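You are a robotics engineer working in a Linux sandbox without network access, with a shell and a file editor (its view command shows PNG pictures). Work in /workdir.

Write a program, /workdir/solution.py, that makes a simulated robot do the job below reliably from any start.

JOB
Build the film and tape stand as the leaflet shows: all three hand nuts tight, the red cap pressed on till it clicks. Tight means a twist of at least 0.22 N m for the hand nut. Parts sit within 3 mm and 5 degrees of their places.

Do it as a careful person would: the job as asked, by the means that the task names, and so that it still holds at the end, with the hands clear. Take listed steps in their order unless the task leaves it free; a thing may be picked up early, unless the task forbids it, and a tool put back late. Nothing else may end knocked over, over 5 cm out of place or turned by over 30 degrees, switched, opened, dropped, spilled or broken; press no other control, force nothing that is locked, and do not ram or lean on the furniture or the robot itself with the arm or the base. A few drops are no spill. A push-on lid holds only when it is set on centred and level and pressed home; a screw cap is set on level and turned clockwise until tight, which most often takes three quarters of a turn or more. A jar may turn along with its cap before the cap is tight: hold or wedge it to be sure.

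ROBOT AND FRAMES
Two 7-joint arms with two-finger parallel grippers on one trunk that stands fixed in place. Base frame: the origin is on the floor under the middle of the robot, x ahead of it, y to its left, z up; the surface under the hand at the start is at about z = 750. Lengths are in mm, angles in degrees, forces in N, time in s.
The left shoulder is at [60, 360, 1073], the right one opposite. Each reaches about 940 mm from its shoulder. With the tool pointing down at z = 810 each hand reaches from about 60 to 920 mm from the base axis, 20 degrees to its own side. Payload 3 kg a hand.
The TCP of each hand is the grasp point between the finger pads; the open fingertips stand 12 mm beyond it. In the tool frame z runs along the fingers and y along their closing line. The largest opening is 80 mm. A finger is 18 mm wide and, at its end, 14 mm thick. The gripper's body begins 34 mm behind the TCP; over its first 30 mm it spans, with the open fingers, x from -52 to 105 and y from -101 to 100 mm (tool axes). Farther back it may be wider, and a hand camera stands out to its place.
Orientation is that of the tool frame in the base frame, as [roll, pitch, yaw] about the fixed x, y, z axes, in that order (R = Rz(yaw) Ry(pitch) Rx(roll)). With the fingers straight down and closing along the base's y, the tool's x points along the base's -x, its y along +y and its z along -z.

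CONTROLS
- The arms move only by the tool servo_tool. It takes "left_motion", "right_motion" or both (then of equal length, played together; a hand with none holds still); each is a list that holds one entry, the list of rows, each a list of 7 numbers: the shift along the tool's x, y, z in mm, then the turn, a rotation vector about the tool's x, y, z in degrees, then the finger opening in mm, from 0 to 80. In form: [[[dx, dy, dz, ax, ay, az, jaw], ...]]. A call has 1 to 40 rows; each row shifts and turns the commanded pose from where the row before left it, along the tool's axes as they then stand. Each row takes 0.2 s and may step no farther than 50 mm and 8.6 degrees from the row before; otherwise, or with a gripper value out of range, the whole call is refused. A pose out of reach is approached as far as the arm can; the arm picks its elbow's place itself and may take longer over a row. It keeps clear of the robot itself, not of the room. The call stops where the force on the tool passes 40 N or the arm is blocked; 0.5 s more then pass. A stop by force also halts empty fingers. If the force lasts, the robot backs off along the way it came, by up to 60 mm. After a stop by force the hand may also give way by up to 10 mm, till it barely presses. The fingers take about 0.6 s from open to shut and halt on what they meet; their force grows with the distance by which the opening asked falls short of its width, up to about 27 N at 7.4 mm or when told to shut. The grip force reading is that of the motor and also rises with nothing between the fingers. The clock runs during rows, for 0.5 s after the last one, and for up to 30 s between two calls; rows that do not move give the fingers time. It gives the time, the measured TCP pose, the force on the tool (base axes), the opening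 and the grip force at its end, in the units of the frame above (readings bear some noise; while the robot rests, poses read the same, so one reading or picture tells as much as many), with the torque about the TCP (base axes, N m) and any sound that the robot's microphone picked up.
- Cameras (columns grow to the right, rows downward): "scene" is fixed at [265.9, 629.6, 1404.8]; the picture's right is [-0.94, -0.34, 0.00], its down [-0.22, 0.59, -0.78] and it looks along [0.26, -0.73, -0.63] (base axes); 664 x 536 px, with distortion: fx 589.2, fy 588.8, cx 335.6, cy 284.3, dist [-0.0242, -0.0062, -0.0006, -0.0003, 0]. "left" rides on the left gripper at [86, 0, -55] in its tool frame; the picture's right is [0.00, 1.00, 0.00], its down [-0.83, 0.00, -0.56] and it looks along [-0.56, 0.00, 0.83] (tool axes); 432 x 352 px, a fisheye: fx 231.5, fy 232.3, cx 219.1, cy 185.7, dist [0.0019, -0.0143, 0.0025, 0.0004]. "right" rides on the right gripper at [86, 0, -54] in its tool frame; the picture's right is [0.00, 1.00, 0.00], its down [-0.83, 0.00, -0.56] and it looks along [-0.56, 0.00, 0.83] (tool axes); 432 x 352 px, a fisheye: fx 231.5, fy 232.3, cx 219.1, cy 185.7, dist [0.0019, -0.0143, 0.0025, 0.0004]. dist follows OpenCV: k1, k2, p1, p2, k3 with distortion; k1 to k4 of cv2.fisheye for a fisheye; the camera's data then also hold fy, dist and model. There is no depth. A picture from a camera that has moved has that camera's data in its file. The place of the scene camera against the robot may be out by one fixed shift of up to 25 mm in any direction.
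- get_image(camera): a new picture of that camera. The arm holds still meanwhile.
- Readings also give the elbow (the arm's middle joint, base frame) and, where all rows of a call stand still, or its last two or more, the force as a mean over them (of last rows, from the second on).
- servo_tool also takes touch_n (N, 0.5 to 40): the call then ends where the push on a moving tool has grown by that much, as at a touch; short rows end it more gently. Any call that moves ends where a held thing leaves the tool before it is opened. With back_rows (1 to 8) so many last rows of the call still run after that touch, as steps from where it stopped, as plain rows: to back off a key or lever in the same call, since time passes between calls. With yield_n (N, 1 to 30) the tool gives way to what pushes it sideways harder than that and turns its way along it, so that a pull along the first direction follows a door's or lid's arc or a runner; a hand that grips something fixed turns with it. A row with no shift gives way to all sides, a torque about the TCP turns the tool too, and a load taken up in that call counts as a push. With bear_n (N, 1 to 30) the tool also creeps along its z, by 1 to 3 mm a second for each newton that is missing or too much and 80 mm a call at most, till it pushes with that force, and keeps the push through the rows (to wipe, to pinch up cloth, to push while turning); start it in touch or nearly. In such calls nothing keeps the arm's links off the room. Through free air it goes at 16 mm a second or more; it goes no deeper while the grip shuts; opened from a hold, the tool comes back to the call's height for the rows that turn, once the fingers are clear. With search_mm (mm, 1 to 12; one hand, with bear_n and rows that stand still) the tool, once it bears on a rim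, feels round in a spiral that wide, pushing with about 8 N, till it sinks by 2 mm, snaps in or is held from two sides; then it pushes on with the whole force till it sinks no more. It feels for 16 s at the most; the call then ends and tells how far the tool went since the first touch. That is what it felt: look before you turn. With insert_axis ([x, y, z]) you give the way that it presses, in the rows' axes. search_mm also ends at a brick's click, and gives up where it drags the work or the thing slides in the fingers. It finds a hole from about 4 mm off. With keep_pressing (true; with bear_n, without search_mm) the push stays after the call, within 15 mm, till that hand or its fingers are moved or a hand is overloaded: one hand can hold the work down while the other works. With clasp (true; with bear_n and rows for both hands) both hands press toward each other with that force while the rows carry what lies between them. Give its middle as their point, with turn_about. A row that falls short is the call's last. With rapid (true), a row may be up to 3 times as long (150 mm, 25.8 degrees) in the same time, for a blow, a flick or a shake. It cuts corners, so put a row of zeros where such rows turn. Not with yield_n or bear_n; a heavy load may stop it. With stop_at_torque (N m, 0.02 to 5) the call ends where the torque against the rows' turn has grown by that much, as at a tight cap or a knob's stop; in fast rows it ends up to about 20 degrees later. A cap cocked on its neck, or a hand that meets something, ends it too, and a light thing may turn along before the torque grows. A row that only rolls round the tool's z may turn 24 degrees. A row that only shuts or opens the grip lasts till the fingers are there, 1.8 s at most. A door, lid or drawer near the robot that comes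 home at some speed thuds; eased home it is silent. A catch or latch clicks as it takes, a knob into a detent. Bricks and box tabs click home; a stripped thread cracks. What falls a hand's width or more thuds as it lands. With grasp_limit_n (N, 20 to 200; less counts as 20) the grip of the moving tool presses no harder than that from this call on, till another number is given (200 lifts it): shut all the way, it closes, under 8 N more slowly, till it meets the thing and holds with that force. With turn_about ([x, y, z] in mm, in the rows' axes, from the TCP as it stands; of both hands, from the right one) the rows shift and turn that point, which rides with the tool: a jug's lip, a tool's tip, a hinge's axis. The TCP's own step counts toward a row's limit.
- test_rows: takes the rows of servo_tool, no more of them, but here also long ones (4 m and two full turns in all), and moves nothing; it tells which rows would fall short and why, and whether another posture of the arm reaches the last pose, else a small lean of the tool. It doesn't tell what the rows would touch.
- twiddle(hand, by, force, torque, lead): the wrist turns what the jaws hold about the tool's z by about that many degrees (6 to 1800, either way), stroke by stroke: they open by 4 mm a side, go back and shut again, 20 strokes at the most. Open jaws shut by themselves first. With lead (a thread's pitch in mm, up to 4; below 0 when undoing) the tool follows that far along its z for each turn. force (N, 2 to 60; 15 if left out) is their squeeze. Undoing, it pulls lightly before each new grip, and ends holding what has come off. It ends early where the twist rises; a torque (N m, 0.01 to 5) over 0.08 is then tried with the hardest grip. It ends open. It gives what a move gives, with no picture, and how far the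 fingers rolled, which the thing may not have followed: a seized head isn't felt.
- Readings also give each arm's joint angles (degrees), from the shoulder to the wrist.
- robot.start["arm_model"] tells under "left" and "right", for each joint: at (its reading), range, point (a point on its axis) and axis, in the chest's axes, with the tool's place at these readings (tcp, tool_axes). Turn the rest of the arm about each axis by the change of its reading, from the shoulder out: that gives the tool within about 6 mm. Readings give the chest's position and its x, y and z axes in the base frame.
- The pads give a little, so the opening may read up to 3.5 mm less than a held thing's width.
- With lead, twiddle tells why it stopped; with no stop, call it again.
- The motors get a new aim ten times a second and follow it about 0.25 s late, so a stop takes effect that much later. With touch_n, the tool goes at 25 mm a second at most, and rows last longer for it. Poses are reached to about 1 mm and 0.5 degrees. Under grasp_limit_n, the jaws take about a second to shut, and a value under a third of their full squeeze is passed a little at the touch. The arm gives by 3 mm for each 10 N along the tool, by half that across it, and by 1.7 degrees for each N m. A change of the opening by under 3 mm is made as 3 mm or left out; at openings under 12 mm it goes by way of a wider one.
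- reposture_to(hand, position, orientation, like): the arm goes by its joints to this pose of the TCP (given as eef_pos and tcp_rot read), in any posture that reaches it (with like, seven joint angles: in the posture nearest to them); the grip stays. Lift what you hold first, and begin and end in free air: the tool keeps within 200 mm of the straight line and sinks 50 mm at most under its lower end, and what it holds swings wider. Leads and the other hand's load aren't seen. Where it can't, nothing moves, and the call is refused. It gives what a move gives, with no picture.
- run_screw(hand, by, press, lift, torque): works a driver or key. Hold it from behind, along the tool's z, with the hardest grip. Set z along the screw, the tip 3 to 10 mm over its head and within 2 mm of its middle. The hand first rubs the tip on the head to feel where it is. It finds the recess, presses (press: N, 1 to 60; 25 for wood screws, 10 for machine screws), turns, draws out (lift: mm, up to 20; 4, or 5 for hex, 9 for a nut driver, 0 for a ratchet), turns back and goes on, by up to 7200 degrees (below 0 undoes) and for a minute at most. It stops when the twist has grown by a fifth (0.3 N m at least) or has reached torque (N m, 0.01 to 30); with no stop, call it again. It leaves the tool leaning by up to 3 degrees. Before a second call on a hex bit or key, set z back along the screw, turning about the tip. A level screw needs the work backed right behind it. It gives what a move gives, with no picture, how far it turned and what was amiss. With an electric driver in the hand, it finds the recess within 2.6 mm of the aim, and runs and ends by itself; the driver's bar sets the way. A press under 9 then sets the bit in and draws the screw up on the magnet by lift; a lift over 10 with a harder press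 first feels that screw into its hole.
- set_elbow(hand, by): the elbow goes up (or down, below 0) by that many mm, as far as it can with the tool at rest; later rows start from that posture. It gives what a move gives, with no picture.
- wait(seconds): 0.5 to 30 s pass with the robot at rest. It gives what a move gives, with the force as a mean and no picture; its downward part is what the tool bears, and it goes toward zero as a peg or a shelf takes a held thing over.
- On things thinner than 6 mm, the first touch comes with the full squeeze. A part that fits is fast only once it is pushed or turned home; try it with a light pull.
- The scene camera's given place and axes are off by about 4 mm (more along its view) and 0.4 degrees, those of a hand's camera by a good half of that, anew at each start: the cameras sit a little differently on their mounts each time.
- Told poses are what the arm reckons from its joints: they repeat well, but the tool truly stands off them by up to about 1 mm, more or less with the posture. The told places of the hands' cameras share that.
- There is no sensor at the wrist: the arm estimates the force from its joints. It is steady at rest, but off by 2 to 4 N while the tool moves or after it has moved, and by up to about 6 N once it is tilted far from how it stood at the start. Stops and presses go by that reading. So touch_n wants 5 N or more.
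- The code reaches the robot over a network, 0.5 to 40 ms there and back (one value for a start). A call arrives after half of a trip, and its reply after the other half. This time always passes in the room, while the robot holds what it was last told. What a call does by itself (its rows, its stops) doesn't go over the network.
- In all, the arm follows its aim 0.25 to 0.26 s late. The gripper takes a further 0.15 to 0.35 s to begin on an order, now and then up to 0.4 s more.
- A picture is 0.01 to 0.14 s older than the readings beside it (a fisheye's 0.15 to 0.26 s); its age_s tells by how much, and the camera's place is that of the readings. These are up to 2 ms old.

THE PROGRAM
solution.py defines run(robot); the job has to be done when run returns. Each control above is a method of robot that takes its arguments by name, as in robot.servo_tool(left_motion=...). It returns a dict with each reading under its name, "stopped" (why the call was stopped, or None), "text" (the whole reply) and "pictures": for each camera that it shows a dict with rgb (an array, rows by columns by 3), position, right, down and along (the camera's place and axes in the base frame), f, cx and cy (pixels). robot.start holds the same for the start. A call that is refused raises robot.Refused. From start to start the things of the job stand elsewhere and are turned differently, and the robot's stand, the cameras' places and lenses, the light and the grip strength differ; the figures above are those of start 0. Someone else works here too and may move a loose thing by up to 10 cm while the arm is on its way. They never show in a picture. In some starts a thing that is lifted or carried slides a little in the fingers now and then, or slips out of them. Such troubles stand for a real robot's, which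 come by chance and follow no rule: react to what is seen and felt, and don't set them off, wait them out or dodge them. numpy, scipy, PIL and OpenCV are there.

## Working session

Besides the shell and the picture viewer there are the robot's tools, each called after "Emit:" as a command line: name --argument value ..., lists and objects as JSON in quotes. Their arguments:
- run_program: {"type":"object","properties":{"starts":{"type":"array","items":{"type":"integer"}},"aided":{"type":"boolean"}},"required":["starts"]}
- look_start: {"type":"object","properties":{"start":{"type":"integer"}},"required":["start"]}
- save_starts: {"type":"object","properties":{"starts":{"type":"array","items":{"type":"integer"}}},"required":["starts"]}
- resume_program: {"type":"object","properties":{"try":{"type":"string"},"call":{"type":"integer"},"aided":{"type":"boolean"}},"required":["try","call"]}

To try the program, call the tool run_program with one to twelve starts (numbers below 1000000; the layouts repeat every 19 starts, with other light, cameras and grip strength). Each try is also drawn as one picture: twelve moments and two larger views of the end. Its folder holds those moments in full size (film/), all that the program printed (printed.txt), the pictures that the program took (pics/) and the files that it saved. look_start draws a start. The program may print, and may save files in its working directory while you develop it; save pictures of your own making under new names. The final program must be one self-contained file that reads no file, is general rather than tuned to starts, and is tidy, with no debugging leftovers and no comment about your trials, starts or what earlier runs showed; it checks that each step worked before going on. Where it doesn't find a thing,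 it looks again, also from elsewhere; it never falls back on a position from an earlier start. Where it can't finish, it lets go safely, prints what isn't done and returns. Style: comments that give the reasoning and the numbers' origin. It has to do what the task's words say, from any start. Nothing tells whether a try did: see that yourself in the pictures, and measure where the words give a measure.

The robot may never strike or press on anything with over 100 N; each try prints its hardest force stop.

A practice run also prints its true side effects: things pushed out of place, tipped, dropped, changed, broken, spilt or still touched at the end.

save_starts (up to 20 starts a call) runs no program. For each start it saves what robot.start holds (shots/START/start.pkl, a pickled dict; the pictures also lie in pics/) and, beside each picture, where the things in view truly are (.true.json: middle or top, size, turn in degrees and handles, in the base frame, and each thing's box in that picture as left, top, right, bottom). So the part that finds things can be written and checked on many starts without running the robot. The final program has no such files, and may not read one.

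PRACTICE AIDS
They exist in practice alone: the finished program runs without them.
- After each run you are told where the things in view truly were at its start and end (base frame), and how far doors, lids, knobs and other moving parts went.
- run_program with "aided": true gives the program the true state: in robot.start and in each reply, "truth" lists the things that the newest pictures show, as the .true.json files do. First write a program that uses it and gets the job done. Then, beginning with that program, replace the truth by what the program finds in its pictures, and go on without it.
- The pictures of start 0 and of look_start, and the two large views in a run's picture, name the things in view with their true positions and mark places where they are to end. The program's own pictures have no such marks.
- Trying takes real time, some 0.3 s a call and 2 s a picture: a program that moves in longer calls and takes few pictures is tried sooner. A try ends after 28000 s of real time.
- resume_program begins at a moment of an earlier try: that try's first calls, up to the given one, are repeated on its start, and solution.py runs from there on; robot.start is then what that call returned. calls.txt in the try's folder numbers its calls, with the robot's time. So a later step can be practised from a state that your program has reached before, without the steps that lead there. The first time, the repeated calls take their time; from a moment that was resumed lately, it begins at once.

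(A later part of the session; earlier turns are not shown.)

```bash
cd /workdir && cat src/a_head.py src/b_kit.py src/f_hand.py
```

```text
"""Builds the film and tape stand as its leaflet shows.

The hand cameras find the blue base, calibrate themselves on it and find the sixteen parts by
colour and outline.  Each part is then taken from above, measured in the fingers, felt onto its
post and checked in a picture.  Lengths are in mm, angles in degrees, forces in N.
"""
import copy
import itertools
from dataclasses import dataclass, field

import cv2
import numpy as np
from scipy.spatial.transform import Rotation

UP = np.array([0.0, 0.0, 1.0])
DOWN = np.diag([-1.0, 1.0, -1.0])       # tool axes with the fingers straight down


class Trouble(Exception):
    """A step did not work; the caller tries again or gives up."""


def turn(vector):
    """The matrix of a rotation vector in degrees."""
    return cv2.Rodrigues(np.radians(np.asarray(vector, float)))[0]


def unit(v):
    v = np.asarray(v, float)
    return v / np.maximum(np.linalg.norm(v, axis=-1, keepdims=True), 1e-9)


def heading(angle):
    return np.array([np.cos(np.radians(angle)), np.sin(np.radians(angle)), 0.0])


def angle_between(a, b):
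    return np.degrees(np.arccos(np.clip(np.dot(unit(a), unit(b)), -1, 1)))


def swing(a, b):
    """The rotation vector of the shortest turn from direction a to direction b."""
    axis = np.cross(a, b)
    if np.linalg.norm(axis) < 1e-6:
        axis = np.cross(a, [0.3, 0.9, 0.1])
    return unit(axis) * angle_between(a, b)


# ---------------------------------------------------------------------------------------------
# The kit.  All sizes were measured in hand-camera pictures and with the jaws.
# ---------------------------------------------------------------------------------------------

@dataclass(frozen=True, eq=False)
class Kind:
    """A sort of part.  All are round about their bore; heights count from the foot."""
    name: str
    tiers: tuple        # stacked cylinders: (radius, from, to)
    rings: tuple        # further circles that show, such as the bore's ends: (radius, height)
    colour: str
    count: int
    grip: float         # height of the TCP when the part is gripped
    width: float        # what the jaws read on it
    wall: float = 0.0   # a roll too wide for the jaws is taken by its wall, this far off centre
    soft: bool = False

    @property
    def height(self):
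        return self.tiers[-1][2]

    @property
    def radius(self):
        return max(tier[0] for tier in self.tiers)

    @property
    def size(self):
        """The radius of the ball that holds it."""
        return np.hypot(self.radius, self.height / 2)

    @property
    def small(self):
        """Too small for a lean to show in a picture, and it rarely has one."""
        return self.radius < 20

    @property
    def reversible(self):
        """A plain tube, open at both ends, is the same either way up."""
        return len(self.tiers) == 1 and len(self.rings) > 1


def ends(radius, height):
    return (radius, 0), (radius, height)


# The fingertips stand 12 mm beyond the TCP, so a grip lies at least 13 mm over what is below.
HUB = Kind('tape hub', ((46, 0, 2.7), (37.2, 2.7, 15), (34.5, 15, 18), (11, 18, 53)), ends(4.2, 53), 'grey', 2, 54, 21.6)
RED_ROLL = Kind('red tape roll', ((49.8, 0, 48),), ends(40.8, 48) + ends(38, 48), 'red', 1, 50.5, 12.4, wall=44)
CLEAR_ROLL = Kind('clear tape roll', ((49.8, 0, 48),), ends(38, 48), 'tan', 1, 50.5, 12.4, wall=44)
DISC = Kind('cover disc', ((45.8, 0, 2.7), (10.8, 2.7, 18.7)), ends(4.1, 18.7), 'white', 2, 17, 21.4)
PAD = Kind('brake pad', ((23.8, 0, 8),), ends(4.1, 8), 'green', 1, 13, 38, soft=True)
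SEAT = Kind('film seat', ((27, 0, 4.7), (18.5, 4.7, 18), (15.7, 18, 21)), ends(4.1, 21), 'grey', 1, 19, 36.5)
FILM = Kind('black film roll', ((27.9, 0, 99.5),), ends(21.8, 99.5) + ends(19, 99.5), 'black', 1, 101, 55)
CONE = Kind('film cone', ((18.5, 0, 14.2), (27, 14.2, 18.3), (10.7, 18.3, 33)), ends(4.2, 33), 'orange', 1, 32, 20.2)
GUIDE = Kind('film guide', ((10.9, 0, 100),), ends(3.1, 100), 'yellow', 1, 96, 21.4)
SPACER = Kind('brass spacer', ((9.9, 0, 14),), ends(4.1, 14), 'yellow', 1, 13.5, 19.5)
CAP = Kind('pin cap', ((8.8, 0, 15),), ((3, 0),), 'red', 1, 15, 17.1)
NUT = Kind('hand nut', ((9, 0, 6.5), (16.7, 6.5, 15.8), (15.4, 15.8, 17)), ends(4.3, 17), 'black', 3, 17.5, 32.2)
KINDS = (HUB, RED_ROLL, CLEAR_ROLL, DISC, PAD, SEAT, FILM, CONE, GUIDE, SPACER, CAP, NUT)

# The base: a blue plate with four posts (x, y from the middle of its top, radius, height).
PLATE = np.array([60.0, 172.0, 10.0])       # half depth, half width, thickness
POSTS = {'clear': (0.0, 115.0, 4.0, 84.5), 'fragile': (0.0, 3.0, 4.0, 84.5),
         'pin': (-40.0, -78.0, 3.0, 111.0), 'film': (15.0, -128.0, 4.0, 159.5)}

# The leaflet's steps: the part, its post, and the height of its foot over the plate when home.
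# The middle nut comes first, as the camera swings close by the tall post while it is turned.
STEPS = ((PAD, 'film', 0), (HUB, 'fragile', 0), (HUB, 'clear', 0),
         (SEAT, 'film', 8), (RED_ROLL, 'fragile', 3), (CLEAR_ROLL, 'clear', 3),
         (FILM, 'film', 13), (DISC, 'clear', 53), (DISC, 'fragile', 53),
         (GUIDE, 'pin', 0), (CONE, 'film', 99),
         (CAP, 'pin', 101), (SPACER, 'film', 132),
         (NUT, 'fragile', 72), (NUT, 'clear', 72), (NUT, 'film', 146))

TABLE_Z = 750.0         # from the job's text
SHEET = (420.0, 297.0)  # the leaflet is an A3 sheet that leans on a rest behind the kit
BOARD = 6.0             # the kit lies on a board this thick, some parts half off its edge
FALLEN = 15.0           # those lean by up to 10 degrees; a part that leans more than this has fallen
# The workplace, in the plate's axes, as top views of it show.
BOARD_FRONT, BACK_WALL, RIGHT_WALL = -75.0, 430.0, -690.0


# ---------------------------------------------------------------------------------------------
# Moving a hand
# ---------------------------------------------------------------------------------------------

PALM = 32.0     # a post may reach this far past the TCP: the palm begins at 34


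@dataclass(frozen=True, eq=False)
class Pose:
    """A tool pose: fingers down, turned by yaw (not wrapped), then leaned by a level rotation vector."""
    pos: np.ndarray
    yaw: float = 0.0
    lean: np.ndarray = field(default_factory=lambda: np.zeros(3))

    @classmethod
    def of(cls, pos, axes, near_yaw):
        lean = swing(-UP, axes[:, 2])
        flat = turn(-lean) @ axes @ DOWN
        yaw = np.degrees(np.arctan2(flat[1, 0], flat[0, 0]))
        return cls(np.asarray(pos, float), near_yaw + (yaw - near_yaw + 180) % 360 - 180, lean)

    @classmethod
    def pitched(cls, pos, yaw, pitch):
        """Turned about the closing line, so that the fingertips point away from the camera's side."""
        return cls(np.asarray(pos, float), yaw, -pitch * heading(yaw + 90))

    @property
    def axes(self):
        return turn(self.lean) @ turn([0, 0, self.yaw]) @ DOWN

    def at(self, pos):
        return Pose(np.asarray(pos, float), self.yaw, self.lean)

    def raised(self, by):
        return self.at(self.pos + by * UP)

    def at_height(self, z):
        return self.raised(z - self.pos[2])

    def toward(self, goal, share):
        return Pose(*(a + share * (b - a) for a, b in
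                      ((self.pos, goal.pos), (self.yaw, goal.yaw), (self.lean, goal.lean))))

    def steps_to(self, goal, length, angle):
        """Poses along the straight way to goal, at most this far and this many degrees apart."""
        turning = np.hypot(goal.yaw - self.yaw, np.linalg.norm(goal.lean - self.lean))
        count = max(1, int(np.ceil(max(np.linalg.norm(goal.pos - self.pos) / length, turning / angle))))
        return [self.toward(goal, (k + 1) / count) for k in range(count)]

    def to_world(self, part):
        return Part(part.kind, self.pos + self.axes @ part.middle, self.axes @ part.axis)

    def to_tool(self, part):
        """The part in tool axes; of a plain tube, the end nearer to the palm counts as its top."""
        middle, axis = (part.middle - self.pos) @ self.axes, part.axis @ self.axes
        return Part(part.kind, middle, -axis if part.kind.reversible and axis @ (middle + PALM * UP) > 0 else axis)


EMPTY = 9.5     # jaws nearer than this hold no part: a post is 8 thick, and a roll's wall 12


class Hand:
    """One arm, its camera, and what it holds."""

    def __init__(self, robot, side):
        self.robot, self.side = robot, side
        self.sign = 1 if side == 'left' else -1
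        self.shoulder = np.array([60.0, 360.0 * self.sign, 1073.0])
        self.mount = np.zeros(6)
        self.wood = np.array([0.15, 0.3, 0.0])      # a first guess, until the board is seen
        self.load = None        # the held part, in tool axes
        self.clicked = False    # whether a click has been heard since this was last reset
        self.take(robot.start)
        self.aim, self.jaw = self.pose, min(80.0, self.width)

    def take(self, reply):
        """Keeps the readings of a reply."""
        pos = np.array(reply[self.side + '_eef_pos'], float)
        axes = Rotation.from_euler('xyz', reply[self.side + '_tcp_rot'], degrees=True).as_matrix()
        self.pose = Pose.of(pos, axes, self.bearing(pos) + self.sign * reply[self.side + '_joint angles'][6])
        self.width = reply[self.side + '_gripper_width']
        # Upper arm and forearm roll by little in the usual posture, but can wind up from move to move.
        self.wound = max(abs(reply[self.side + '_joint angles'][k]) for k in (2, 4)) > 45
        self.clicked |= 'snap' in str(reply.get('heard'))

    @property
    def held(self):
        return self.pose.to_world(self.load)

    def bearing(self, pos):
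        return np.degrees(np.arctan2(pos[1] - self.shoulder[1], pos[0] - self.shoulder[0]))

    def wrist(self, pose):
        """The sixth joint's middle, 207 behind the TCP and 88 toward the shoulder, and that direction."""
        along = pose.axes[:, 2]
        back = self.shoulder - pose.pos
        inward = unit(back - (back @ along) * along)
        return pose.pos - 207 * along + 88 * inward, inward

    def spare_reach(self, pose):
        """The stretched arm puts the wrist 716 from the shoulder."""
        return 716 - np.linalg.norm(self.wrist(pose)[0] - self.shoulder)

    def cramped(self, pose):
        """Whether the elbow would be nearly shut, or the wrist so straight that a lean could flip it.

        Upper arm and forearm are 327 and 393 long, and the forearm's axis runs 12 degrees steeper.
        """
        span = self.wrist(pose)[0] - self.shoulder
        length, across = np.clip(np.linalg.norm(span), 100, 716), unit(np.cross(UP, span))
        dip = 12 + np.degrees(np.arccos((length ** 2 + 393 ** 2 - 327 ** 2) / (2 * length * 393)))
        forearm, along = turn(dip * across) @ unit(span), pose.axes[:, 2]
        bend = np.degrees(np.arctan2(np.cross(forearm, along) @ across, forearm @ along))
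        return length < 240 or bend < min(15, 2 * np.linalg.norm(pose.lean) - 20)

    def spare_roll(self, pose):
        """The last joint goes from -209 to 119 degrees and reads about the yaw off the arm's bearing.

        A sideways lean shifts that reading by up to about as much.
        """
        bearing = self.bearing(pose.pos)
        return 164 - abs(self.sign * (pose.yaw - bearing) + 45) - abs(pose.lean @ heading(bearing))

    def yaws(self, pos, step):
        """The yaws that the last joint allows at this place, with 15 degrees to spare."""
        return self.bearing(pos) - 45 * self.sign + np.arange(-149, 150, step)

    def move(self, *goals, jaw=None, step=45.0, rest=0, **options):
        """Goes straight through the goals, then rests for some rows.  Returns the last reply."""
        self.jaw = float(np.clip(self.jaw if jaw is None else jaw, 0, 80))
        rows, here = [], self.aim
        for goal in goals:
            for there in here.steps_to(goal, step, 7.5):
                shift = (there.pos - here.pos) @ here.axes
                rotation = Rotation.from_matrix(here.axes.T @ there.axes).as_rotvec(degrees=True)
                rows.append([*map(float, shift), *map(float, rotation), self.jaw])
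                here = there
        rows += [[0.0] * 6 + [self.jaw]] * max(rest, 0 if rows else 1)
        for first in range(0, len(rows), 40):
            reply = self.robot.servo_tool(**{self.side + '_motion': [rows[first:first + 40]]}, **options)
            self.take(reply)
            if reply['stopped']:
                break
        # Rows count from the commanded pose, which a stop or a press sets back to where the tool is.
        astray = np.linalg.norm(self.pose.pos - here.pos) > 2 or np.abs(self.pose.axes - here.axes).max() > 0.025
        self.aim = self.pose if reply['stopped'] or astray or 'bear_n' in options else here
        return reply

    def reposture(self, pos):
        """Takes the arm by its joints to its usual posture, elbow up and fingers down, at this place."""
        self.take(self.robot.reposture_to(hand=self.side, position=[*map(float, pos)], orientation=[180.0, 0.0, 180.0],
                                          like=[0, -20, 0, 148, 0, 50, 0]))
        self.aim = self.pose

    def twiddle(self, **options):
        reply = self.robot.twiddle(hand=self.side, **options)
        self.take(reply)
        self.aim, self.jaw = self.pose, self.width
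        return reply

    def look(self):
        picture = self.robot.get_image(camera=self.side)['pictures'][self.side]
        return View(picture, self.pose.pos, self.pose.axes, self.width, self.mount, self.wood)

    def let_go(self, height, jaw):
        """Opens at least this far, gives the part time to settle, and rises to this height."""
        self.load = None
        self.move(jaw=max(self.jaw, jaw), rest=3)
        self.move(self.aim.at_height(height), step=20)

    def measure_load(self):
        """Looks how the part sits in the fingers, and returns the view.

        On a small part one view can hardly tell a slide down from a shift toward the camera or a
        swing about the closing line.  Gravity favours the slide; a swing is believed only where the
        slide fits badly: under 0.8, or under 0.9 for the pad, which rates 0.92 at the least.
        """
        held, axes = self.held, self.pose.axes
        kind = held.kind
        if self.width < EMPTY:
            raise Trouble(f'the {kind.name} has slipped out of the fingers')
        plain_view = self.look()
        view = plain_view.squeezed((self.width + 1) / (2 * kind.radius)) if kind.soft else plain_view

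        def fit(sag, swung, spread):
            rotation = turn(swung * axes[:, 1])
            axis = rotation @ held.axis
            start = Part(kind, self.pose.pos + rotation @ (held.middle - self.pose.pos) - sag * UP, axis)
            across = unit(np.cross(axes[:, 1], axis))
            frame = np.c_[across, np.cross(axis, across), axis]
            return judge([view], fit_part([view], start, spread, (7, 4, 2.5, 1.5, 1.5), frame))

        shift = 2 if kind.radius > 40 else 0.4
        best = max((fit(sag, 0, (shift, 0.7, 3, 0.4, 0.4)) for sag in (0, 4, 9)), key=lambda p: p.evidence)
        if best.rating < (0.9 if kind.soft else 0.8):
            swung = max((fit(0, a, (3, 1.5, 3, 1, 3)) for a in (0, 10, -10, 25, -25)), key=lambda p: p.evidence)
            best = swung if swung.rating > best.rating + 0.15 else best
        if best.rating > 0.45:      # chance gives about 0.3; then the last measure stands
            self.load = self.pose.to_tool(best)
        return plain_view
```

```bash
cd /workdir && cat src/g_plan.py
```

```text
# ---------------------------------------------------------------------------------------------
# Keeping clear of things
# ---------------------------------------------------------------------------------------------

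# The rest of the hand as (low, high) boxes in tool axes, measured in pictures of it.
HAND_BOXES = (((-22, -101, -75), (22, 101, -34)),       # palm
              ((-26, -101, -110), (26, 101, -60)),
              ((-52, -16, -84), (-22, 16, -42)),        # cable box
              ((70, -16, -88), (112, 16, -46)),         # camera
              ((22, -12, -105), (82, 12, -66)),         # its bracket
              ((-46, -46, -290), (46, 46, -100)),       # wrist
              ((-88, -26, -150), (88, 26, -110)))       # the grip on the wrist


def surface(part):
    """Points about 7 mm apart on a part's flanks and upper faces, with a radius that closes the gaps."""
    points = []
    for radius, low, high in part.kind.tiers:
        rings = [(radius, z) for z in np.linspace(low, high, int((high - low) / 12) + 2)]
        rings += [(r, high) for r in np.arange(radius - 9, part.kind.wall - 10 if part.kind.wall else 0, -9)]
        for r, z in rings:
            a = np.linspace(0, 2 * np.pi, int(r * 0.9) + 3, endpoint=False)
            points.append(np.c_[r * np.cos(a), r * np.sin(a), np.full(len(a), z)])
    points = part.foot + np.vstack(points) @ part.frame.T
    return np.c_[points, np.full(len(points), 1.0)]


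def fixtures(base, posts, sheet):
    """Obstacle points (x, y, z, radius) of the plate, these posts, the leaflet and the walls."""
    plate = on_base(base, list(itertools.product(np.linspace(-PLATE[0], PLATE[0], 11),
                                                 np.linspace(-PLATE[1], PLATE[1], 30), [0])))
    huge = 1e5      # a wall is a ball so big that its curve does not matter
    walls = on_base(base, [(BACK_WALL + huge, 0, 300), (0, RIGHT_WALL - huge, 300)])
    points = [np.insert(plate, 3, 0.0, axis=1), np.insert(walls, 3, huge + 10, axis=1)]
    for x, y, radius, height in posts:
        post = on_base(base, [(x, y, z) for z in np.arange(height - radius, 0, -6)])
        points.append(np.c_[post, np.full(len(post), radius)])
    if sheet is not None:
        points.append(np.insert(sheet_points(sheet), 3, 3.0, axis=1))
    return np.vstack(points)


def above(obstacles, part):
    """The obstacles without what this part rests on."""
    return obstacles[obstacles[:, 2] > part.bottom + 2]


def box_gap(boxes, points, radii):
    low, high = np.moveaxis(np.array(boxes, float), 1, 0)
    outside = np.maximum(np.maximum(low - points[:, None], points[:, None] - high), 0)
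    return (np.sqrt((outside ** 2).sum(-1)).min(1) - radii).min()


def rod_gap(start, end, radius, obstacles):
    along = end - start
    share = np.clip((obstacles[:, :3] - start) @ along / (along @ along), 0, 1)
    return (np.linalg.norm(obstacles[:, :3] - start - share[:, None] * along, axis=1) - obstacles[:, 3]).min() - radius


def clearance(hand, pose, jaw, obstacles, load=None):
    """The least distance, up to 40, of the hand, its forearm and its load from the obstacles and the board."""
    axes = pose.axes
    lowest = min((box_corners(*box) @ axes[2]).min() for box in HAND_BOXES[:4]) + pose.pos[2]
    gaps = [40.0, lowest - TABLE_Z - BOARD]
    near = obstacles[np.linalg.norm(obstacles[:, :3] - pose.pos + 70 * axes[:, 2], axis=1) - obstacles[:, 3] < 230]
    if len(near):
        gaps.append(box_gap((*HAND_BOXES, *finger_boxes(jaw)), (near[:, :3] - pose.pos) @ axes, near[:, 3]))
    wrist, inward = hand.wrist(pose)
    high = obstacles[obstacles[:, 2] > min(wrist[2], hand.shoulder[2]) - 120]
    if len(high):
        # The wrist's housings are about 100 thick; the elbow lies over the line to the shoulder.
        across, to_shoulder = np.cross(axes[:, 2], inward), unit(hand.shoulder - wrist)
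        gaps += [rod_gap(wrist - 88 * inward, wrist, 48, high), rod_gap(wrist - 75 * across, wrist + 75 * across, 50, high),
                 rod_gap(wrist + 100 * to_shoulder, wrist + 350 * to_shoulder, 58, high)]
    if load is not None:
        part = pose.to_world(load)
        gaps.append(part.bottom - TABLE_Z - BOARD)
        if len(near):
            local = (near[:, :3] - part.middle) @ part.frame
            outside = np.c_[np.hypot(*local[:, :2].T) - part.kind.radius, abs(local[:, 2]) - part.kind.height / 2]
            gaps.append((np.linalg.norm(np.maximum(outside, 0), axis=1) - near[:, 3]).min())
    return min(gaps)


def shaft_clearance(hand, pose, jaw, obstacles, enough=3.0):
    """The clearance on the way straight down to this pose; stops early once it is not enough."""
    gap = 40.0
    for rise in (0, 25, 50, 80, 110, 140):
        gap = min(gap, clearance(hand, pose.raised(rise), jaw, obstacles))
        if gap < enough:
            break
    return gap


def route(hand, goal, obstacles, via=()):
    """Waypoints to goal, by way of these places, that clear everything by 14.

    An empty hand keeps to the height of the higher end, as far as the arm reaches there.  A load
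    rides 50 over the table and rises only where it has to, so that it cannot fall far.
    """
    start = hand.aim
    level = start.pos[2] - hand.held.bottom + TABLE_Z + 50 if hand.load else max(start.pos[2], goal.pos[2])
    floor = level if hand.load else min(start.pos[2], goal.pos[2])
    poses = [start.at_height(floor)]
    for count, place in enumerate((*via, goal.pos), 1):
        poses += poses[-1].steps_to(start.toward(goal, count / (len(via) + 1)).at(place).at_height(floor), 44, 15)

    def clear_height(pose):
        while pose.pos[2] < 1200 and clearance(hand, pose, hand.jaw, obstacles, hand.load) < 14:
            pose = pose.raised(10)
        return pose.pos[2]

    at_ends = list(map(clear_height, poses))
    legs = [max(clear_height(a.toward(b, 0.5)), *at_ends[k:k + 2]) for k, (a, b) in enumerate(zip(poses, poses[1:]))]
    waypoints = []
    for pose, lowest in zip(poses, np.maximum([legs[0], *legs], [*legs, legs[-1]])):
        reached = [z for z in np.arange(level, lowest, -10) if hand.spare_reach(pose.at_height(z)) > 8]
        waypoints.append(pose.at_height(max(reached, default=lowest)))
    return [*waypoints, goal]


def carrying_route(hand, goal, obstacles, base):
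    """The route, straight or round the plate, on which a slip would do the least harm.

    A part that drops flat on the table stays upright; one that strikes the stand tumbles.
    """
    outside = PLATE[:2] + hand.load.kind.radius + hand.load.kind.wall + 20
    start, end = (in_base(base, pose.pos) for pose in (hand.aim, goal))
    vias = [()]
    for x in (outside[0], -outside[0]):
        abreast, corner = on_base(base, [(x, end[1], 0), (x, np.sign(start[1]) * outside[1], 0)])
        vias += [(abreast,), (corner, abreast)]

    def harm(waypoints):
        total = 0.0
        for a, b in zip([hand.aim, *waypoints], waypoints):
            part = a.toward(b, 0.5).to_world(hand.load)
            over_plate = np.all(np.abs(in_base(base, part.middle)[:2]) < PLATE[:2] + part.kind.radius)
            total += np.linalg.norm(b.pos - a.pos) * (part.bottom - TABLE_Z + 300 * over_plate)
            total += 1e6 * (min(hand.spare_reach(b), hand.spare_roll(b)) < 0)
        return total
    return min((route(hand, goal, obstacles, via) for via in vias), key=harm)


def opening(kind):
    """The jaws' opening on the way to a grip: 10 mm of play on each side."""
    return min(80.0, kind.width + (31 if kind.soft else 22))


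def release(kind):
    """The jaws' opening to let go on the stand; a roll's inner finger is then close to the hub's stem."""
    return kind.width + (7 if kind.wall else 16)


def hover_over(grip, kind):
    """The pose over a grip that has the fingertips 28 over the part's top."""
    return grip.raised(kind.height - kind.grip + 40)


@dataclass(eq=False)
class Choice:
    cost: float
    hand: Hand
    pose: Pose


def strain(hand, pose):
    """A cost that keeps the arm from its stretched pose and its last joint from needless turns."""
    return 0.5 * max(0, 25 - hand.spare_reach(pose)) + 0.015 * abs(pose.yaw - hand.aim.yaw) \
        + 0.1 * max(0, 35 - hand.spare_roll(pose))


def best_pose(hand, options, jaw, obstacles):
    """The best Choice among (cost, pose) options that the arm reaches with 4 mm of clearance, or None."""
    best = None
    options = [(cost + strain(hand, pose), pose) for cost, pose in options
               if min(hand.spare_reach(pose), hand.spare_roll(pose)) >= 0]
    for cost, pose in sorted(options, key=lambda option: option[0]):
        if best is not None and cost >= best.cost:
            break
        gap = 0 if hand.cramped(pose) else shaft_clearance(hand, pose, jaw, obstacles, 4.0)
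        cost += 0.1 * max(0, 24 - gap) ** 2
        if gap >= 4 and (best is None or cost < best.cost):
            best = Choice(cost, hand, pose)
    return best


def grip_pose(part, yaw, pitch, side):
    """The tool on a part, along its axis but for the pitch; side picks a wide roll's wall."""
    kind = part.kind
    axes = part.frame @ Pose.pitched(np.zeros(3), yaw, pitch).axes
    # Pitched fingers dip a corner, 9 from their middle, and are raised by as much.
    dip = 12 * np.cos(np.radians(pitch)) + 9 * abs(np.sin(np.radians(pitch))) - 12
    height = kind.grip + (dip if kind.grip < 35 else 0)
    return Pose.of(part.foot + height * part.axis + side * kind.wall * axes[:, 1], axes, yaw)


def choose_grip(hand, part, obstacles):
    """The best grip on a standing part.  A pitch reaches farther, but the part must then be regripped."""
    options = [(0 if pitch == 0 else 40 + abs(pitch), grip_pose(part, yaw, pitch, side))
               for pitch in (0, 8, -8, 14, -14, 20, -20, -26, -32, -38)
               for yaw in hand.yaws(part.middle, 10.6)
               for side in ((1, -1) if part.kind.wall else (1,))]
    return best_pose(hand, options, opening(part.kind), above(obstacles, part))


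def fallen_grips(hand, part):
    """Poses round a fallen part's top: along its axis, or across it with the closing line level.

    Some stand a little aside or higher, for a part that has rolled against something.
    """
    kind, sides = part.kind, (1, -1) if part.kind.wall else (1,)
    if part.tilt < 50:
        yield from (grip_pose(part, yaw, 0, side) for yaw in hand.yaws(part.middle, 21) for side in sides)
    bearing = np.degrees(np.arctan2(part.axis[1], part.axis[0]))
    for yaw in bearing + 180 * np.arange(-2, 3):
        for end, back, side, aside in itertools.product((1, -1) if kind.reversible else (1,), (2, 7, 12), sides, (0, 7, -7)):
            top = part.middle + end * (kind.grip - back - kind.height / 2) * part.axis
            pos = top + (side * kind.wall + aside) * heading(yaw + 90)
            if hand.spare_roll(Pose(pos, yaw)) > 0:
                yield from (Pose.pitched(pos, yaw, pitch).raised(rise)
                            for pitch in (-44, -39, -32, -24, -12, 0, 12, 20, 26) for rise in (0, 6))


def choose_fallen_grip(hand, part, obstacles, base):
    """The best grip on a fallen part: the nearer to its axis, the less the hand must lean to stand it up."""
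    kind, options = part.kind, []
    _, low, high = min(kind.tiers, key=lambda tier: abs(2 * tier[0] - kind.width))
    gripped = part.foot + np.arange(low, high)[:, None] * part.axis
    corners = box_corners((-9, -opening(kind) / 2 - 14, 12), (9, opening(kind) / 2 + 14, 12))
    for pose in fallen_grips(hand, part):
        axes = pose.axes
        tips = pose.pos + corners @ axes.T
        floor = max(part.bottom, TABLE_Z + BOARD * (in_base(base, tips)[:, 0].max() > BOARD_FRONT - 4))
        pose = pose.raised(max(0, floor + 1.5 - tips[:, 2].min()))
        x, y, z = ((gripped - pose.pos) @ axes).T
        contact = np.sum((abs(x) < 8) & (-5 < z) & (z < 11.5))      # the length of it that lies between the pads
        if contact >= 6:
            cost = angle_between(pose.to_tool(part).axis, -UP) + max(0, 16 - contact) + abs(abs(y[0]) - kind.wall)
            options.append((2 * cost, pose))
    # The part's own flanges may be in the way too, but need no margin.
    return best_pose(hand, options, opening(kind), np.vstack([above(obstacles, part), surface(part) - [0, 0, 0, 4]]))


def choose_drag(hand, part, obstacles, fixed):
    """A fingertip on a flat part's top and the shift that frees it of the fixed obstacles, or None.

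    With the jaws wide open the hand stands 47 to one side, clear of what blocks a centred grip.
    """
    spot = part.middle + UP * part.kind.height / 2 - 0.55 * part.kind.radius * heading(hand.bearing(part.middle))
    options, obstacles = [], above(obstacles, part)
    for pitch, yaw, side in itertools.product((14, 20, -14, -20, -26, -32), hand.yaws(spot, 5.3), (47, -47)):
        pose = Pose.pitched(spot, yaw, pitch)
        options.append((0.2 * abs(pitch), pose.at(spot - pose.axes @ [9 * np.sign(pitch), side, 12])))
    touch = best_pose(hand, options, 80, obstacles)
    drags = []
    for inward, aside in itertools.product((10, 25), (-50, -25, 25, 50)) if touch else ():
        shift = turn([0, 0, hand.bearing(spot)]) @ [-inward, aside, 0]
        moved = Part(part.kind, part.middle + shift, part.axis)
        if rod_gap(part.middle, moved.middle, part.kind.radius, obstacles) > 6 \
                and shaft_clearance(hand, touch.pose.at(touch.pose.pos + shift), 80, obstacles) > 4:
            grips = ((0, choose_grip(hand, moved, obstacles)), (25, choose_grip(hand, moved, fixed)))
            drags += [(cost + grip.cost, touch, shift) for cost, grip in grips if grip]
    return min(drags, key=lambda drag: drag[0])[1:] if drags else None


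def holding_upright(load, foot, yaw, tilt=0):
    """The tool pose that stands the held part at this place: upright, or short of that by this tilt."""
    axes = Pose(np.zeros(3), yaw).axes
    lean = swing(axes @ load.axis, UP)
    axes = turn(lean - tilt * unit(lean)) @ axes
    pose = Pose.of(foot - axes @ load.foot, axes, yaw)
    return pose.raised(foot[2] - pose.to_world(load).bottom)
```

```bash
cd /workdir && sed -n 1,330p src/h_job.py
```

```text
# ---------------------------------------------------------------------------------------------
# The job
# ---------------------------------------------------------------------------------------------

TOUCH = 8.0     # a touch: safely over the 2 to 4 N by which the force reading drifts in motion

# Views of one hand's half of the table, from 245 over the plate: ahead, outward, yaw and pitch.
FIRST_VIEWS = ((110, 120, 0, -10), (110, 340, 0, -10), (-20, 340, 0, -5))
MORE_VIEWS = ((-110, 60, 0, -10), (-110, 400, 0, -10), (70, 500, 0, -10), (170, 240, 0, -15), (130, 200, -110, -10))


def on_post(base, kind, post, height):
    return Part(kind, post_point(base, post, height + kind.height / 2))


class Job:
    def __init__(self, robot):
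        self.hands = [Hand(robot, 'left'), Hand(robot, 'right')]
        self.active = None      # the hand over the table; the other one is parked
        self.base = self.sheet = None
        self.loose = []         # the parts on the table
        self.done = []          # the steps that are finished
        self.overview = []      # views of the bare table, to find room for setting a part down
        self.source = None      # the pose in which the held part was taken

    # ----- what stands where -----

    def stack(self, skip_post=None):
        return [on_post(self.base, *step) for step in self.done if step[1] != skip_post]

    def obstacles(self, skip_parts=(), skip_post=None):
        parts = [p for p in self.loose if p not in skip_parts] + self.stack(skip_post)
        posts = [post for name, post in POSTS.items() if name != skip_post]
        return np.vstack([fixtures(self.base, posts, self.sheet), *map(surface, parts)])

    def wanted(self):
        """How many parts of each kind should be on the table."""
        gone = [step[0] for step in self.done] + [hand.load.kind for hand in self.hands if hand.load]
        return {kind: kind.count - gone.count(kind) for kind in KINDS if kind.count > gone.count(kind)}

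    def missing(self, kind):
        return sum(p.kind is kind for p in self.loose) < self.wanted().get(kind, 0)

    def search(self, views):
        """The loose parts that these views show."""
        stack = self.stack()

        def allowed(part, view):
            return not (np.all(np.abs(in_base(self.base, part.middle)[:2]) < PLATE[:2])
                        or hidden(stack, view.eye, part.middle[None])[0]
                        or self.sheet is not None and behind_leaflet(self.sheet, view.eye, part.middle))
        return find_parts(views, self.wanted(), allowed)

    def refresh(self, view):
        """Notes parts that have turned up at new places in this view: someone else works here too."""
        seen = self.search([view])
        for new in seen:
            if new.rating > 0.9 and not any(overlap(new, old) and old.kind is not new.kind for old in self.loose):
                same = [old for old in self.loose if old.kind is new.kind]
                if not any(np.linalg.norm(new.middle - old.middle) < 10 for old in same):
                    unseen = [old for old in same if not any(np.linalg.norm(p.middle - old.middle) < 10 for p in seen)]
                    if self.missing(new.kind):
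                        self.loose.append(new)
                    elif unseen:
                        old = min(unseen, key=lambda p: np.linalg.norm(p.middle - new.middle))
                        old.middle, old.axis = new.middle, new.axis

    def follow_base(self, hand, view):
        """Refits the base, which is loose and may creep as parts are felt onto its posts.  Tells if it fits."""
        base = track_base(view, self.base, self.done, self.loose + ([hand.held] if hand.load else []))
        self.base = self.base if base is None else base
        return base is not None

    # ----- getting about -----

    def drive(self, hand, goal):
        """Takes the hand toward goal over everything in between, and lets it come to rest.  Tells if it got there."""
        obstacles = self.obstacles()
        way = carrying_route(hand, goal, obstacles, self.base) if hand.load else route(hand, goal, obstacles)
        reply = hand.move(*way, step=23 if hand.load else 45, rest=2)
        if not reply['stopped'] and 2 < np.linalg.norm(hand.pose.pos - goal.pos) < 25:
            reply = hand.move(goal, rest=2)
        if reply['stopped']:
            raise Trouble(f'the {hand.side} hand was {reply["stopped"]}')
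        return np.linalg.norm(hand.pose.pos - goal.pos) < 6

    def unwind(self, hand):
        """Resets the arm's posture, high over the table as the hand swings about in that."""
        high = Pose(np.array([450, self.base[1] + 200 * hand.sign, 1070]))
        self.drive(hand, high)
        hand.reposture(high.pos)

    def go(self, hand, goal):
        """Takes the hand to goal.  A wound arm is unwound first, lest it run into a joint's end with a load."""
        if hand.wound and not hand.load and np.linalg.norm(hand.pose.pos - goal.pos) > 100:
            self.unwind(hand)
        if not self.drive(hand, goal):
            self.unwind(hand)
            if not self.drive(hand, goal):
                raise Trouble(f'the {hand.side} hand does not reach its goal')

    def park(self, hand):
        self.go(hand, Pose(np.array([400, self.base[1] + 430 * hand.sign, 1070])))

    def travel(self, hand, goal, jaw=None):
        """Takes the hand to goal, once the other one is out of its way."""
        if self.active is not hand:
            self.park(self.active)
            self.active = hand
        hand.jaw = hand.jaw if jaw is None else jaw
        self.go(hand, goal)

    def look_from(self, hand, pos, yaw, pitch=0):
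        """A view from this place, or from the nearest one that the arm reaches with room to spare."""
        x, y, z = in_base(self.base, pos)       # turned any way, the hand spans up to 115 from the TCP
        pos = on_base(self.base, [min(x, BACK_WALL - 145), max(y, RIGHT_WALL + 145), z])
        pose, obstacles = Pose.pitched(pos, yaw, pitch), self.obstacles()
        for _ in range(60):
            if hand.spare_reach(pose) < 10:
                pose = pose.at(pose.pos - 10 * heading(hand.bearing(pose.pos)))
            elif clearance(hand, pose, 80, obstacles, hand.load) < 12:
                pose = pose.raised(10)
            else:
                break
        self.travel(hand, pose, jaw=None if hand.load else 80)
        return hand.look()

    # ----- looking round -----

    def find_base(self):
        left, right = self.hands
        right.move(Pose(np.array([400.0, -430.0, 1070.0])))
        self.active = left
        views = []
        for x, y in ((420, 60), (420, -130), (560, 200), (330, 0)):
            left.move(Pose(np.array([x, y, 1090.0])), jaw=80, rest=2)
            views.append(left.look())
            self.base = rough_base(views)
            if self.base is not None:
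                return
        raise Trouble('the blue base is not in sight')

    def calibrate_hand(self, hand):
        """Circles the base 60 over its tallest post, with the camera on every side that the wrist allows."""
        views = [self.look_from(hand, self.base[:3] + 220 * UP - back * heading(yaw * hand.sign), yaw * hand.sign, pitch)
                 for yaw, pitch, back in ((60, 0, 100), (0, 0, 100), (-70, 10, 150), (-140, -20, 0),
                                          (-70, -10, 45), (0, -15, 20))]
        rough = rough_base(views)
        base, mount, support = calibrate(views, self.base if rough is None else rough)
        if support < 0.6:
            raise Trouble('the base does not look as it should')
        self.base, hand.mount, hand.wood = base, mount, wood_tint(views, base)
        for view in views:
            view.set_wood(hand.wood)
        self.overview += views

    def side_views(self, hand, places):
        return [self.look_from(hand, self.base[:3] + [x, y * hand.sign, 245], yaw * hand.sign, pitch)
                for x, y, yaw, pitch in places]

    def begin(self):
        self.find_base()
        views = []
        for hand in self.hands:
            self.calibrate_hand(hand)
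            views += self.side_views(hand, FIRST_VIEWS)
        self.sheet = find_leaflet(views, self.base)
        self.loose = self.search(views)
        if any(map(self.missing, KINDS)):
            self.survey()

    def inspect(self, part):
        """Looks closely at a part that may lie any way up, and corrects or drops its entry."""
        hand = min(self.hands, key=lambda hand: abs(np.linalg.norm(hand.shoulder - part.middle) - 550))
        bearing = hand.bearing(part.middle)
        views = [self.look_from(hand, part.middle + (part.kind.size + rise) * UP, bearing + yaw * hand.sign)
                 for rise, yaw in ((120, 0), (35, 80), (35, 0), (35, -80), (35, -170))]
        self.loose.remove(part)
        part = any_way_up(views, part.kind, part.middle, self.loose + self.stack(), self.sheet)
        if part.rating > 0.85:      # real parts rate 1 or more from this near, and other things under 0.8
            self.loose.append(part)

    def find_stray(self, kind, views):
        """Looks for a part that does not stand on the table, and inspects the likeliest finds."""
        known = self.loose + self.stack()
        finds = [any_way_up(nearest_views(views, Part(kind, spot)), kind, spot, known, self.sheet)
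                 for spot in stray_spots(views, kind, known, self.base, self.sheet)]
        for part in sorted(finds, key=lambda p: -p.rating):
            over_plate = np.all(np.abs(in_base(self.base, part.middle)[:2]) < PLATE[:2] + kind.radius)
            borne = over_plate or part.bottom < PLATE_Z + 5
            if borne and part.rating > 0.7 and self.missing(kind) and not any(overlap(part, p) for p in self.loose):
                self.loose.append(part)
                self.inspect(part)

    def survey(self):
        """Looks over the whole table anew, then closely at what may have fallen."""
        stood, views = [p for p in self.loose if p.tilt < FALLEN], []
        for hand in sorted(self.hands, key=lambda hand: hand is not self.active):
            views += self.side_views(hand, FIRST_VIEWS + MORE_VIEWS)
        self.loose = self.search(views)
        # From afar, a fallen nut or cap looks like one that stands.
        moved = [part for part in self.loose
                 if part.kind.radius < 30 and not any(p.kind is part.kind and overlap(p, part) for p in stood)]
        for kind in filter(self.missing, KINDS):
            self.find_stray(kind, views)
        for part in moved:
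            self.inspect(part)
            if self.missing(part.kind):
                self.find_stray(part.kind, views)

    def refind_base(self, hand):
        """Finds the base again after it has been moved farther than one close view can follow."""
        views = [self.look_from(hand, self.base[:3] + [-130, y, 290], 0, -10) for y in (90, -90)]
        rough = rough_base(views)
        self.base = self.base if rough is None else rough
        if not any([self.follow_base(hand, view) for view in views]):
            raise Trouble('the base is no longer where it was')

    # ----- taking a part -----

    def choose_place(self, hand, load, step, tried=()):
        """The best pose in which this hand holds the load home on its post, or None.

        The camera's errors turn with the hand, so after a miss a yaw far from those tried is best.
        """
        kind, post, height = step
        foot = post_point(self.base, post, max(height, POSTS[post][3] - PALM - kind.grip))
        options = [(sum(0.3 * max(0, 70 - abs(yaw - old)) for old in tried), holding_upright(load, foot, yaw))
                   for yaw in hand.yaws(foot, 10.6)]
        return best_pose(hand, options, release(kind), self.obstacles(skip_post=post))

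    def choose_hand(self, part, step, skip_parts=()):
        """The best grip of either hand; one that cannot also reach the post has to pass the part on."""
        choices, obstacles = [], self.obstacles(skip_parts=(part, *skip_parts))
        for hand in self.hands:
            choice = choose_grip(hand, part, obstacles) if part.tilt < FALLEN \
                else choose_fallen_grip(hand, part, obstacles, self.base)
            if choice:
                choice.cost += 3 * (hand is not self.active) - 0.02 * hand.sign * (part.middle[1] - self.base[1])
                if step:
                    place = self.choose_place(hand, grip_pose(part, 0, 0, 1).to_tool(part), step)
                    choice.cost += min(place.cost, 30) if place else 45
                choices.append(choice)
        return min(choices, key=lambda choice: choice.cost, default=None)

    def make_way(self, part):
        """For a part that no hand can grip: moves one of the fewest neighbours aside, or else draws it nearer."""
        near = sorted(self.loose, key=lambda p: np.linalg.norm(p.middle - part.middle))[1:6]
        hand = min(self.hands, key=lambda hand: np.linalg.norm(hand.shoulder - part.middle))
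        fixed = self.obstacles(skip_parts=self.loose)
        cornered = part.kind is PAD and not choose_grip(hand, part, fixed)
        for group in (g for count in range(4) for g in itertools.combinations(near, count)):
            drag = cornered and choose_drag(hand, part, self.obstacles(skip_parts=(part, *group)), fixed)
            if drag and not group:
                return self.drag(part, *drag)
            if drag or group and self.choose_hand(part, None, group):
                for other in group:
                    if self.choose_hand(other, None):
                        return self.set_down(self.pick(other, None), away=True)
        raise Trouble(f'no hand gets at the {part.kind.name}')

    def drag(self, part, touch, shift):
        """Slides the rubber pad over the table under a fingertip that presses with about 4 N."""
        hand, planned = touch.hand, part.middle
        self.travel(hand, touch.pose.raised(40), jaw=80)
        self.locate(hand, part, [])
        if np.linalg.norm(part.middle - planned) < 8:
            hand.move(touch.pose.at(touch.pose.pos + part.middle - planned).raised(8), step=8, rest=1)
            hand.move(hand.aim.raised(-13), step=1.5, touch_n=TOUCH - 2)
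            pressed = hand.aim.raised(-1.5)
            hand.move(pressed, pressed.at(pressed.pos + shift), step=3, rest=1)
            hand.move(hand.aim.raised(40), step=10)
            part.middle = part.middle + shift

    def locate(self, hand, part, views):
        """Looks at the part below the hand and refits it, also to the last view.  Returns the views used."""
        kind, before, view = part.kind, part.middle, hand.look()
        self.refresh(view)
        moved = part.middle is not before
        views = [view] + ([] if moved else views[:1])
        # One view tells the height poorly, so the height found before is kept close.
        lean = 1 if kind.small else 5
        fit = fit_part(views, slide(view, part, 6), (3, 3, 3 if moved else 1, lean, lean), (5, 3, 2, 1.5))
        if fit.tilt < 3:    # on the board's edge a part leans by 4 degrees or more
            fit = fit_part(views, Part(kind, fit.middle), (3, 3, 1, 0.01, 0.01), (2, 1.5))
        if judge([view], fit).rating < 0.62:
            raise Trouble(f'the {kind.name} is no longer where it was')
        part.middle, part.axis = fit.middle, fit.axis
        return views

    def approach(self, part, step):
        """Brings a hand over the part and looks, until the picture agrees with the planned grip."""
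        views = []
        for _ in range(10):
            choice = self.choose_hand(part, step)
            if choice is None:
                self.make_way(part)
                views = []
                continue
            hand, hover = choice.hand, hover_over(choice.pose, part.kind)
            if views and hand is self.active and len(hand.aim.steps_to(hover, 7, 12)) == 1:
                return hand, choice.pose
            views = views if hand is self.active else []
            self.travel(hand, hover, jaw=opening(part.kind))
            views = self.locate(hand, part, views)
        raise Trouble(f'no steady look at the {part.kind.name}')

    def grasp(self, hand, part, grip):
        """Comes down round the part and grips it; the soft pad as lightly as the jaws can hold."""
        kind = part.kind
        hand.move(hover_over(grip, kind), jaw=opening(kind))
        hand.move(grip, step=5, rest=1, touch_n=TOUCH)
        if np.linalg.norm(hand.pose.pos - grip.pos) > 4:
            raise Trouble(f'the fingers met something on the way to the {kind.name}')
        hand.move(jaw=0, grasp_limit_n=20 if kind.soft else 200)
        if abs(hand.width - kind.width) > 4:
            hand.move(jaw=opening(kind))
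            raise Trouble(f'the jaws missed the {kind.name}')
        hand.load = hand.pose.to_tool(part)
        hand.load.middle[1] = np.sign(hand.load.middle[1]) * kind.wall      # the jaws have centred it

    def pick(self, part, step):
        """Grips and lifts the part.  Returns the hand."""
        hand, self.source = self.approach(part, step)
        self.grasp(hand, part, self.source)
        self.loose.remove(part)
        stopped = hand.move(hover_over(self.source, part.kind).raised(10), step=15, rest=2)['stopped']
        hand.measure_load()
        if stopped:
            raise Trouble(f'the {part.kind.name} did not come up')
```

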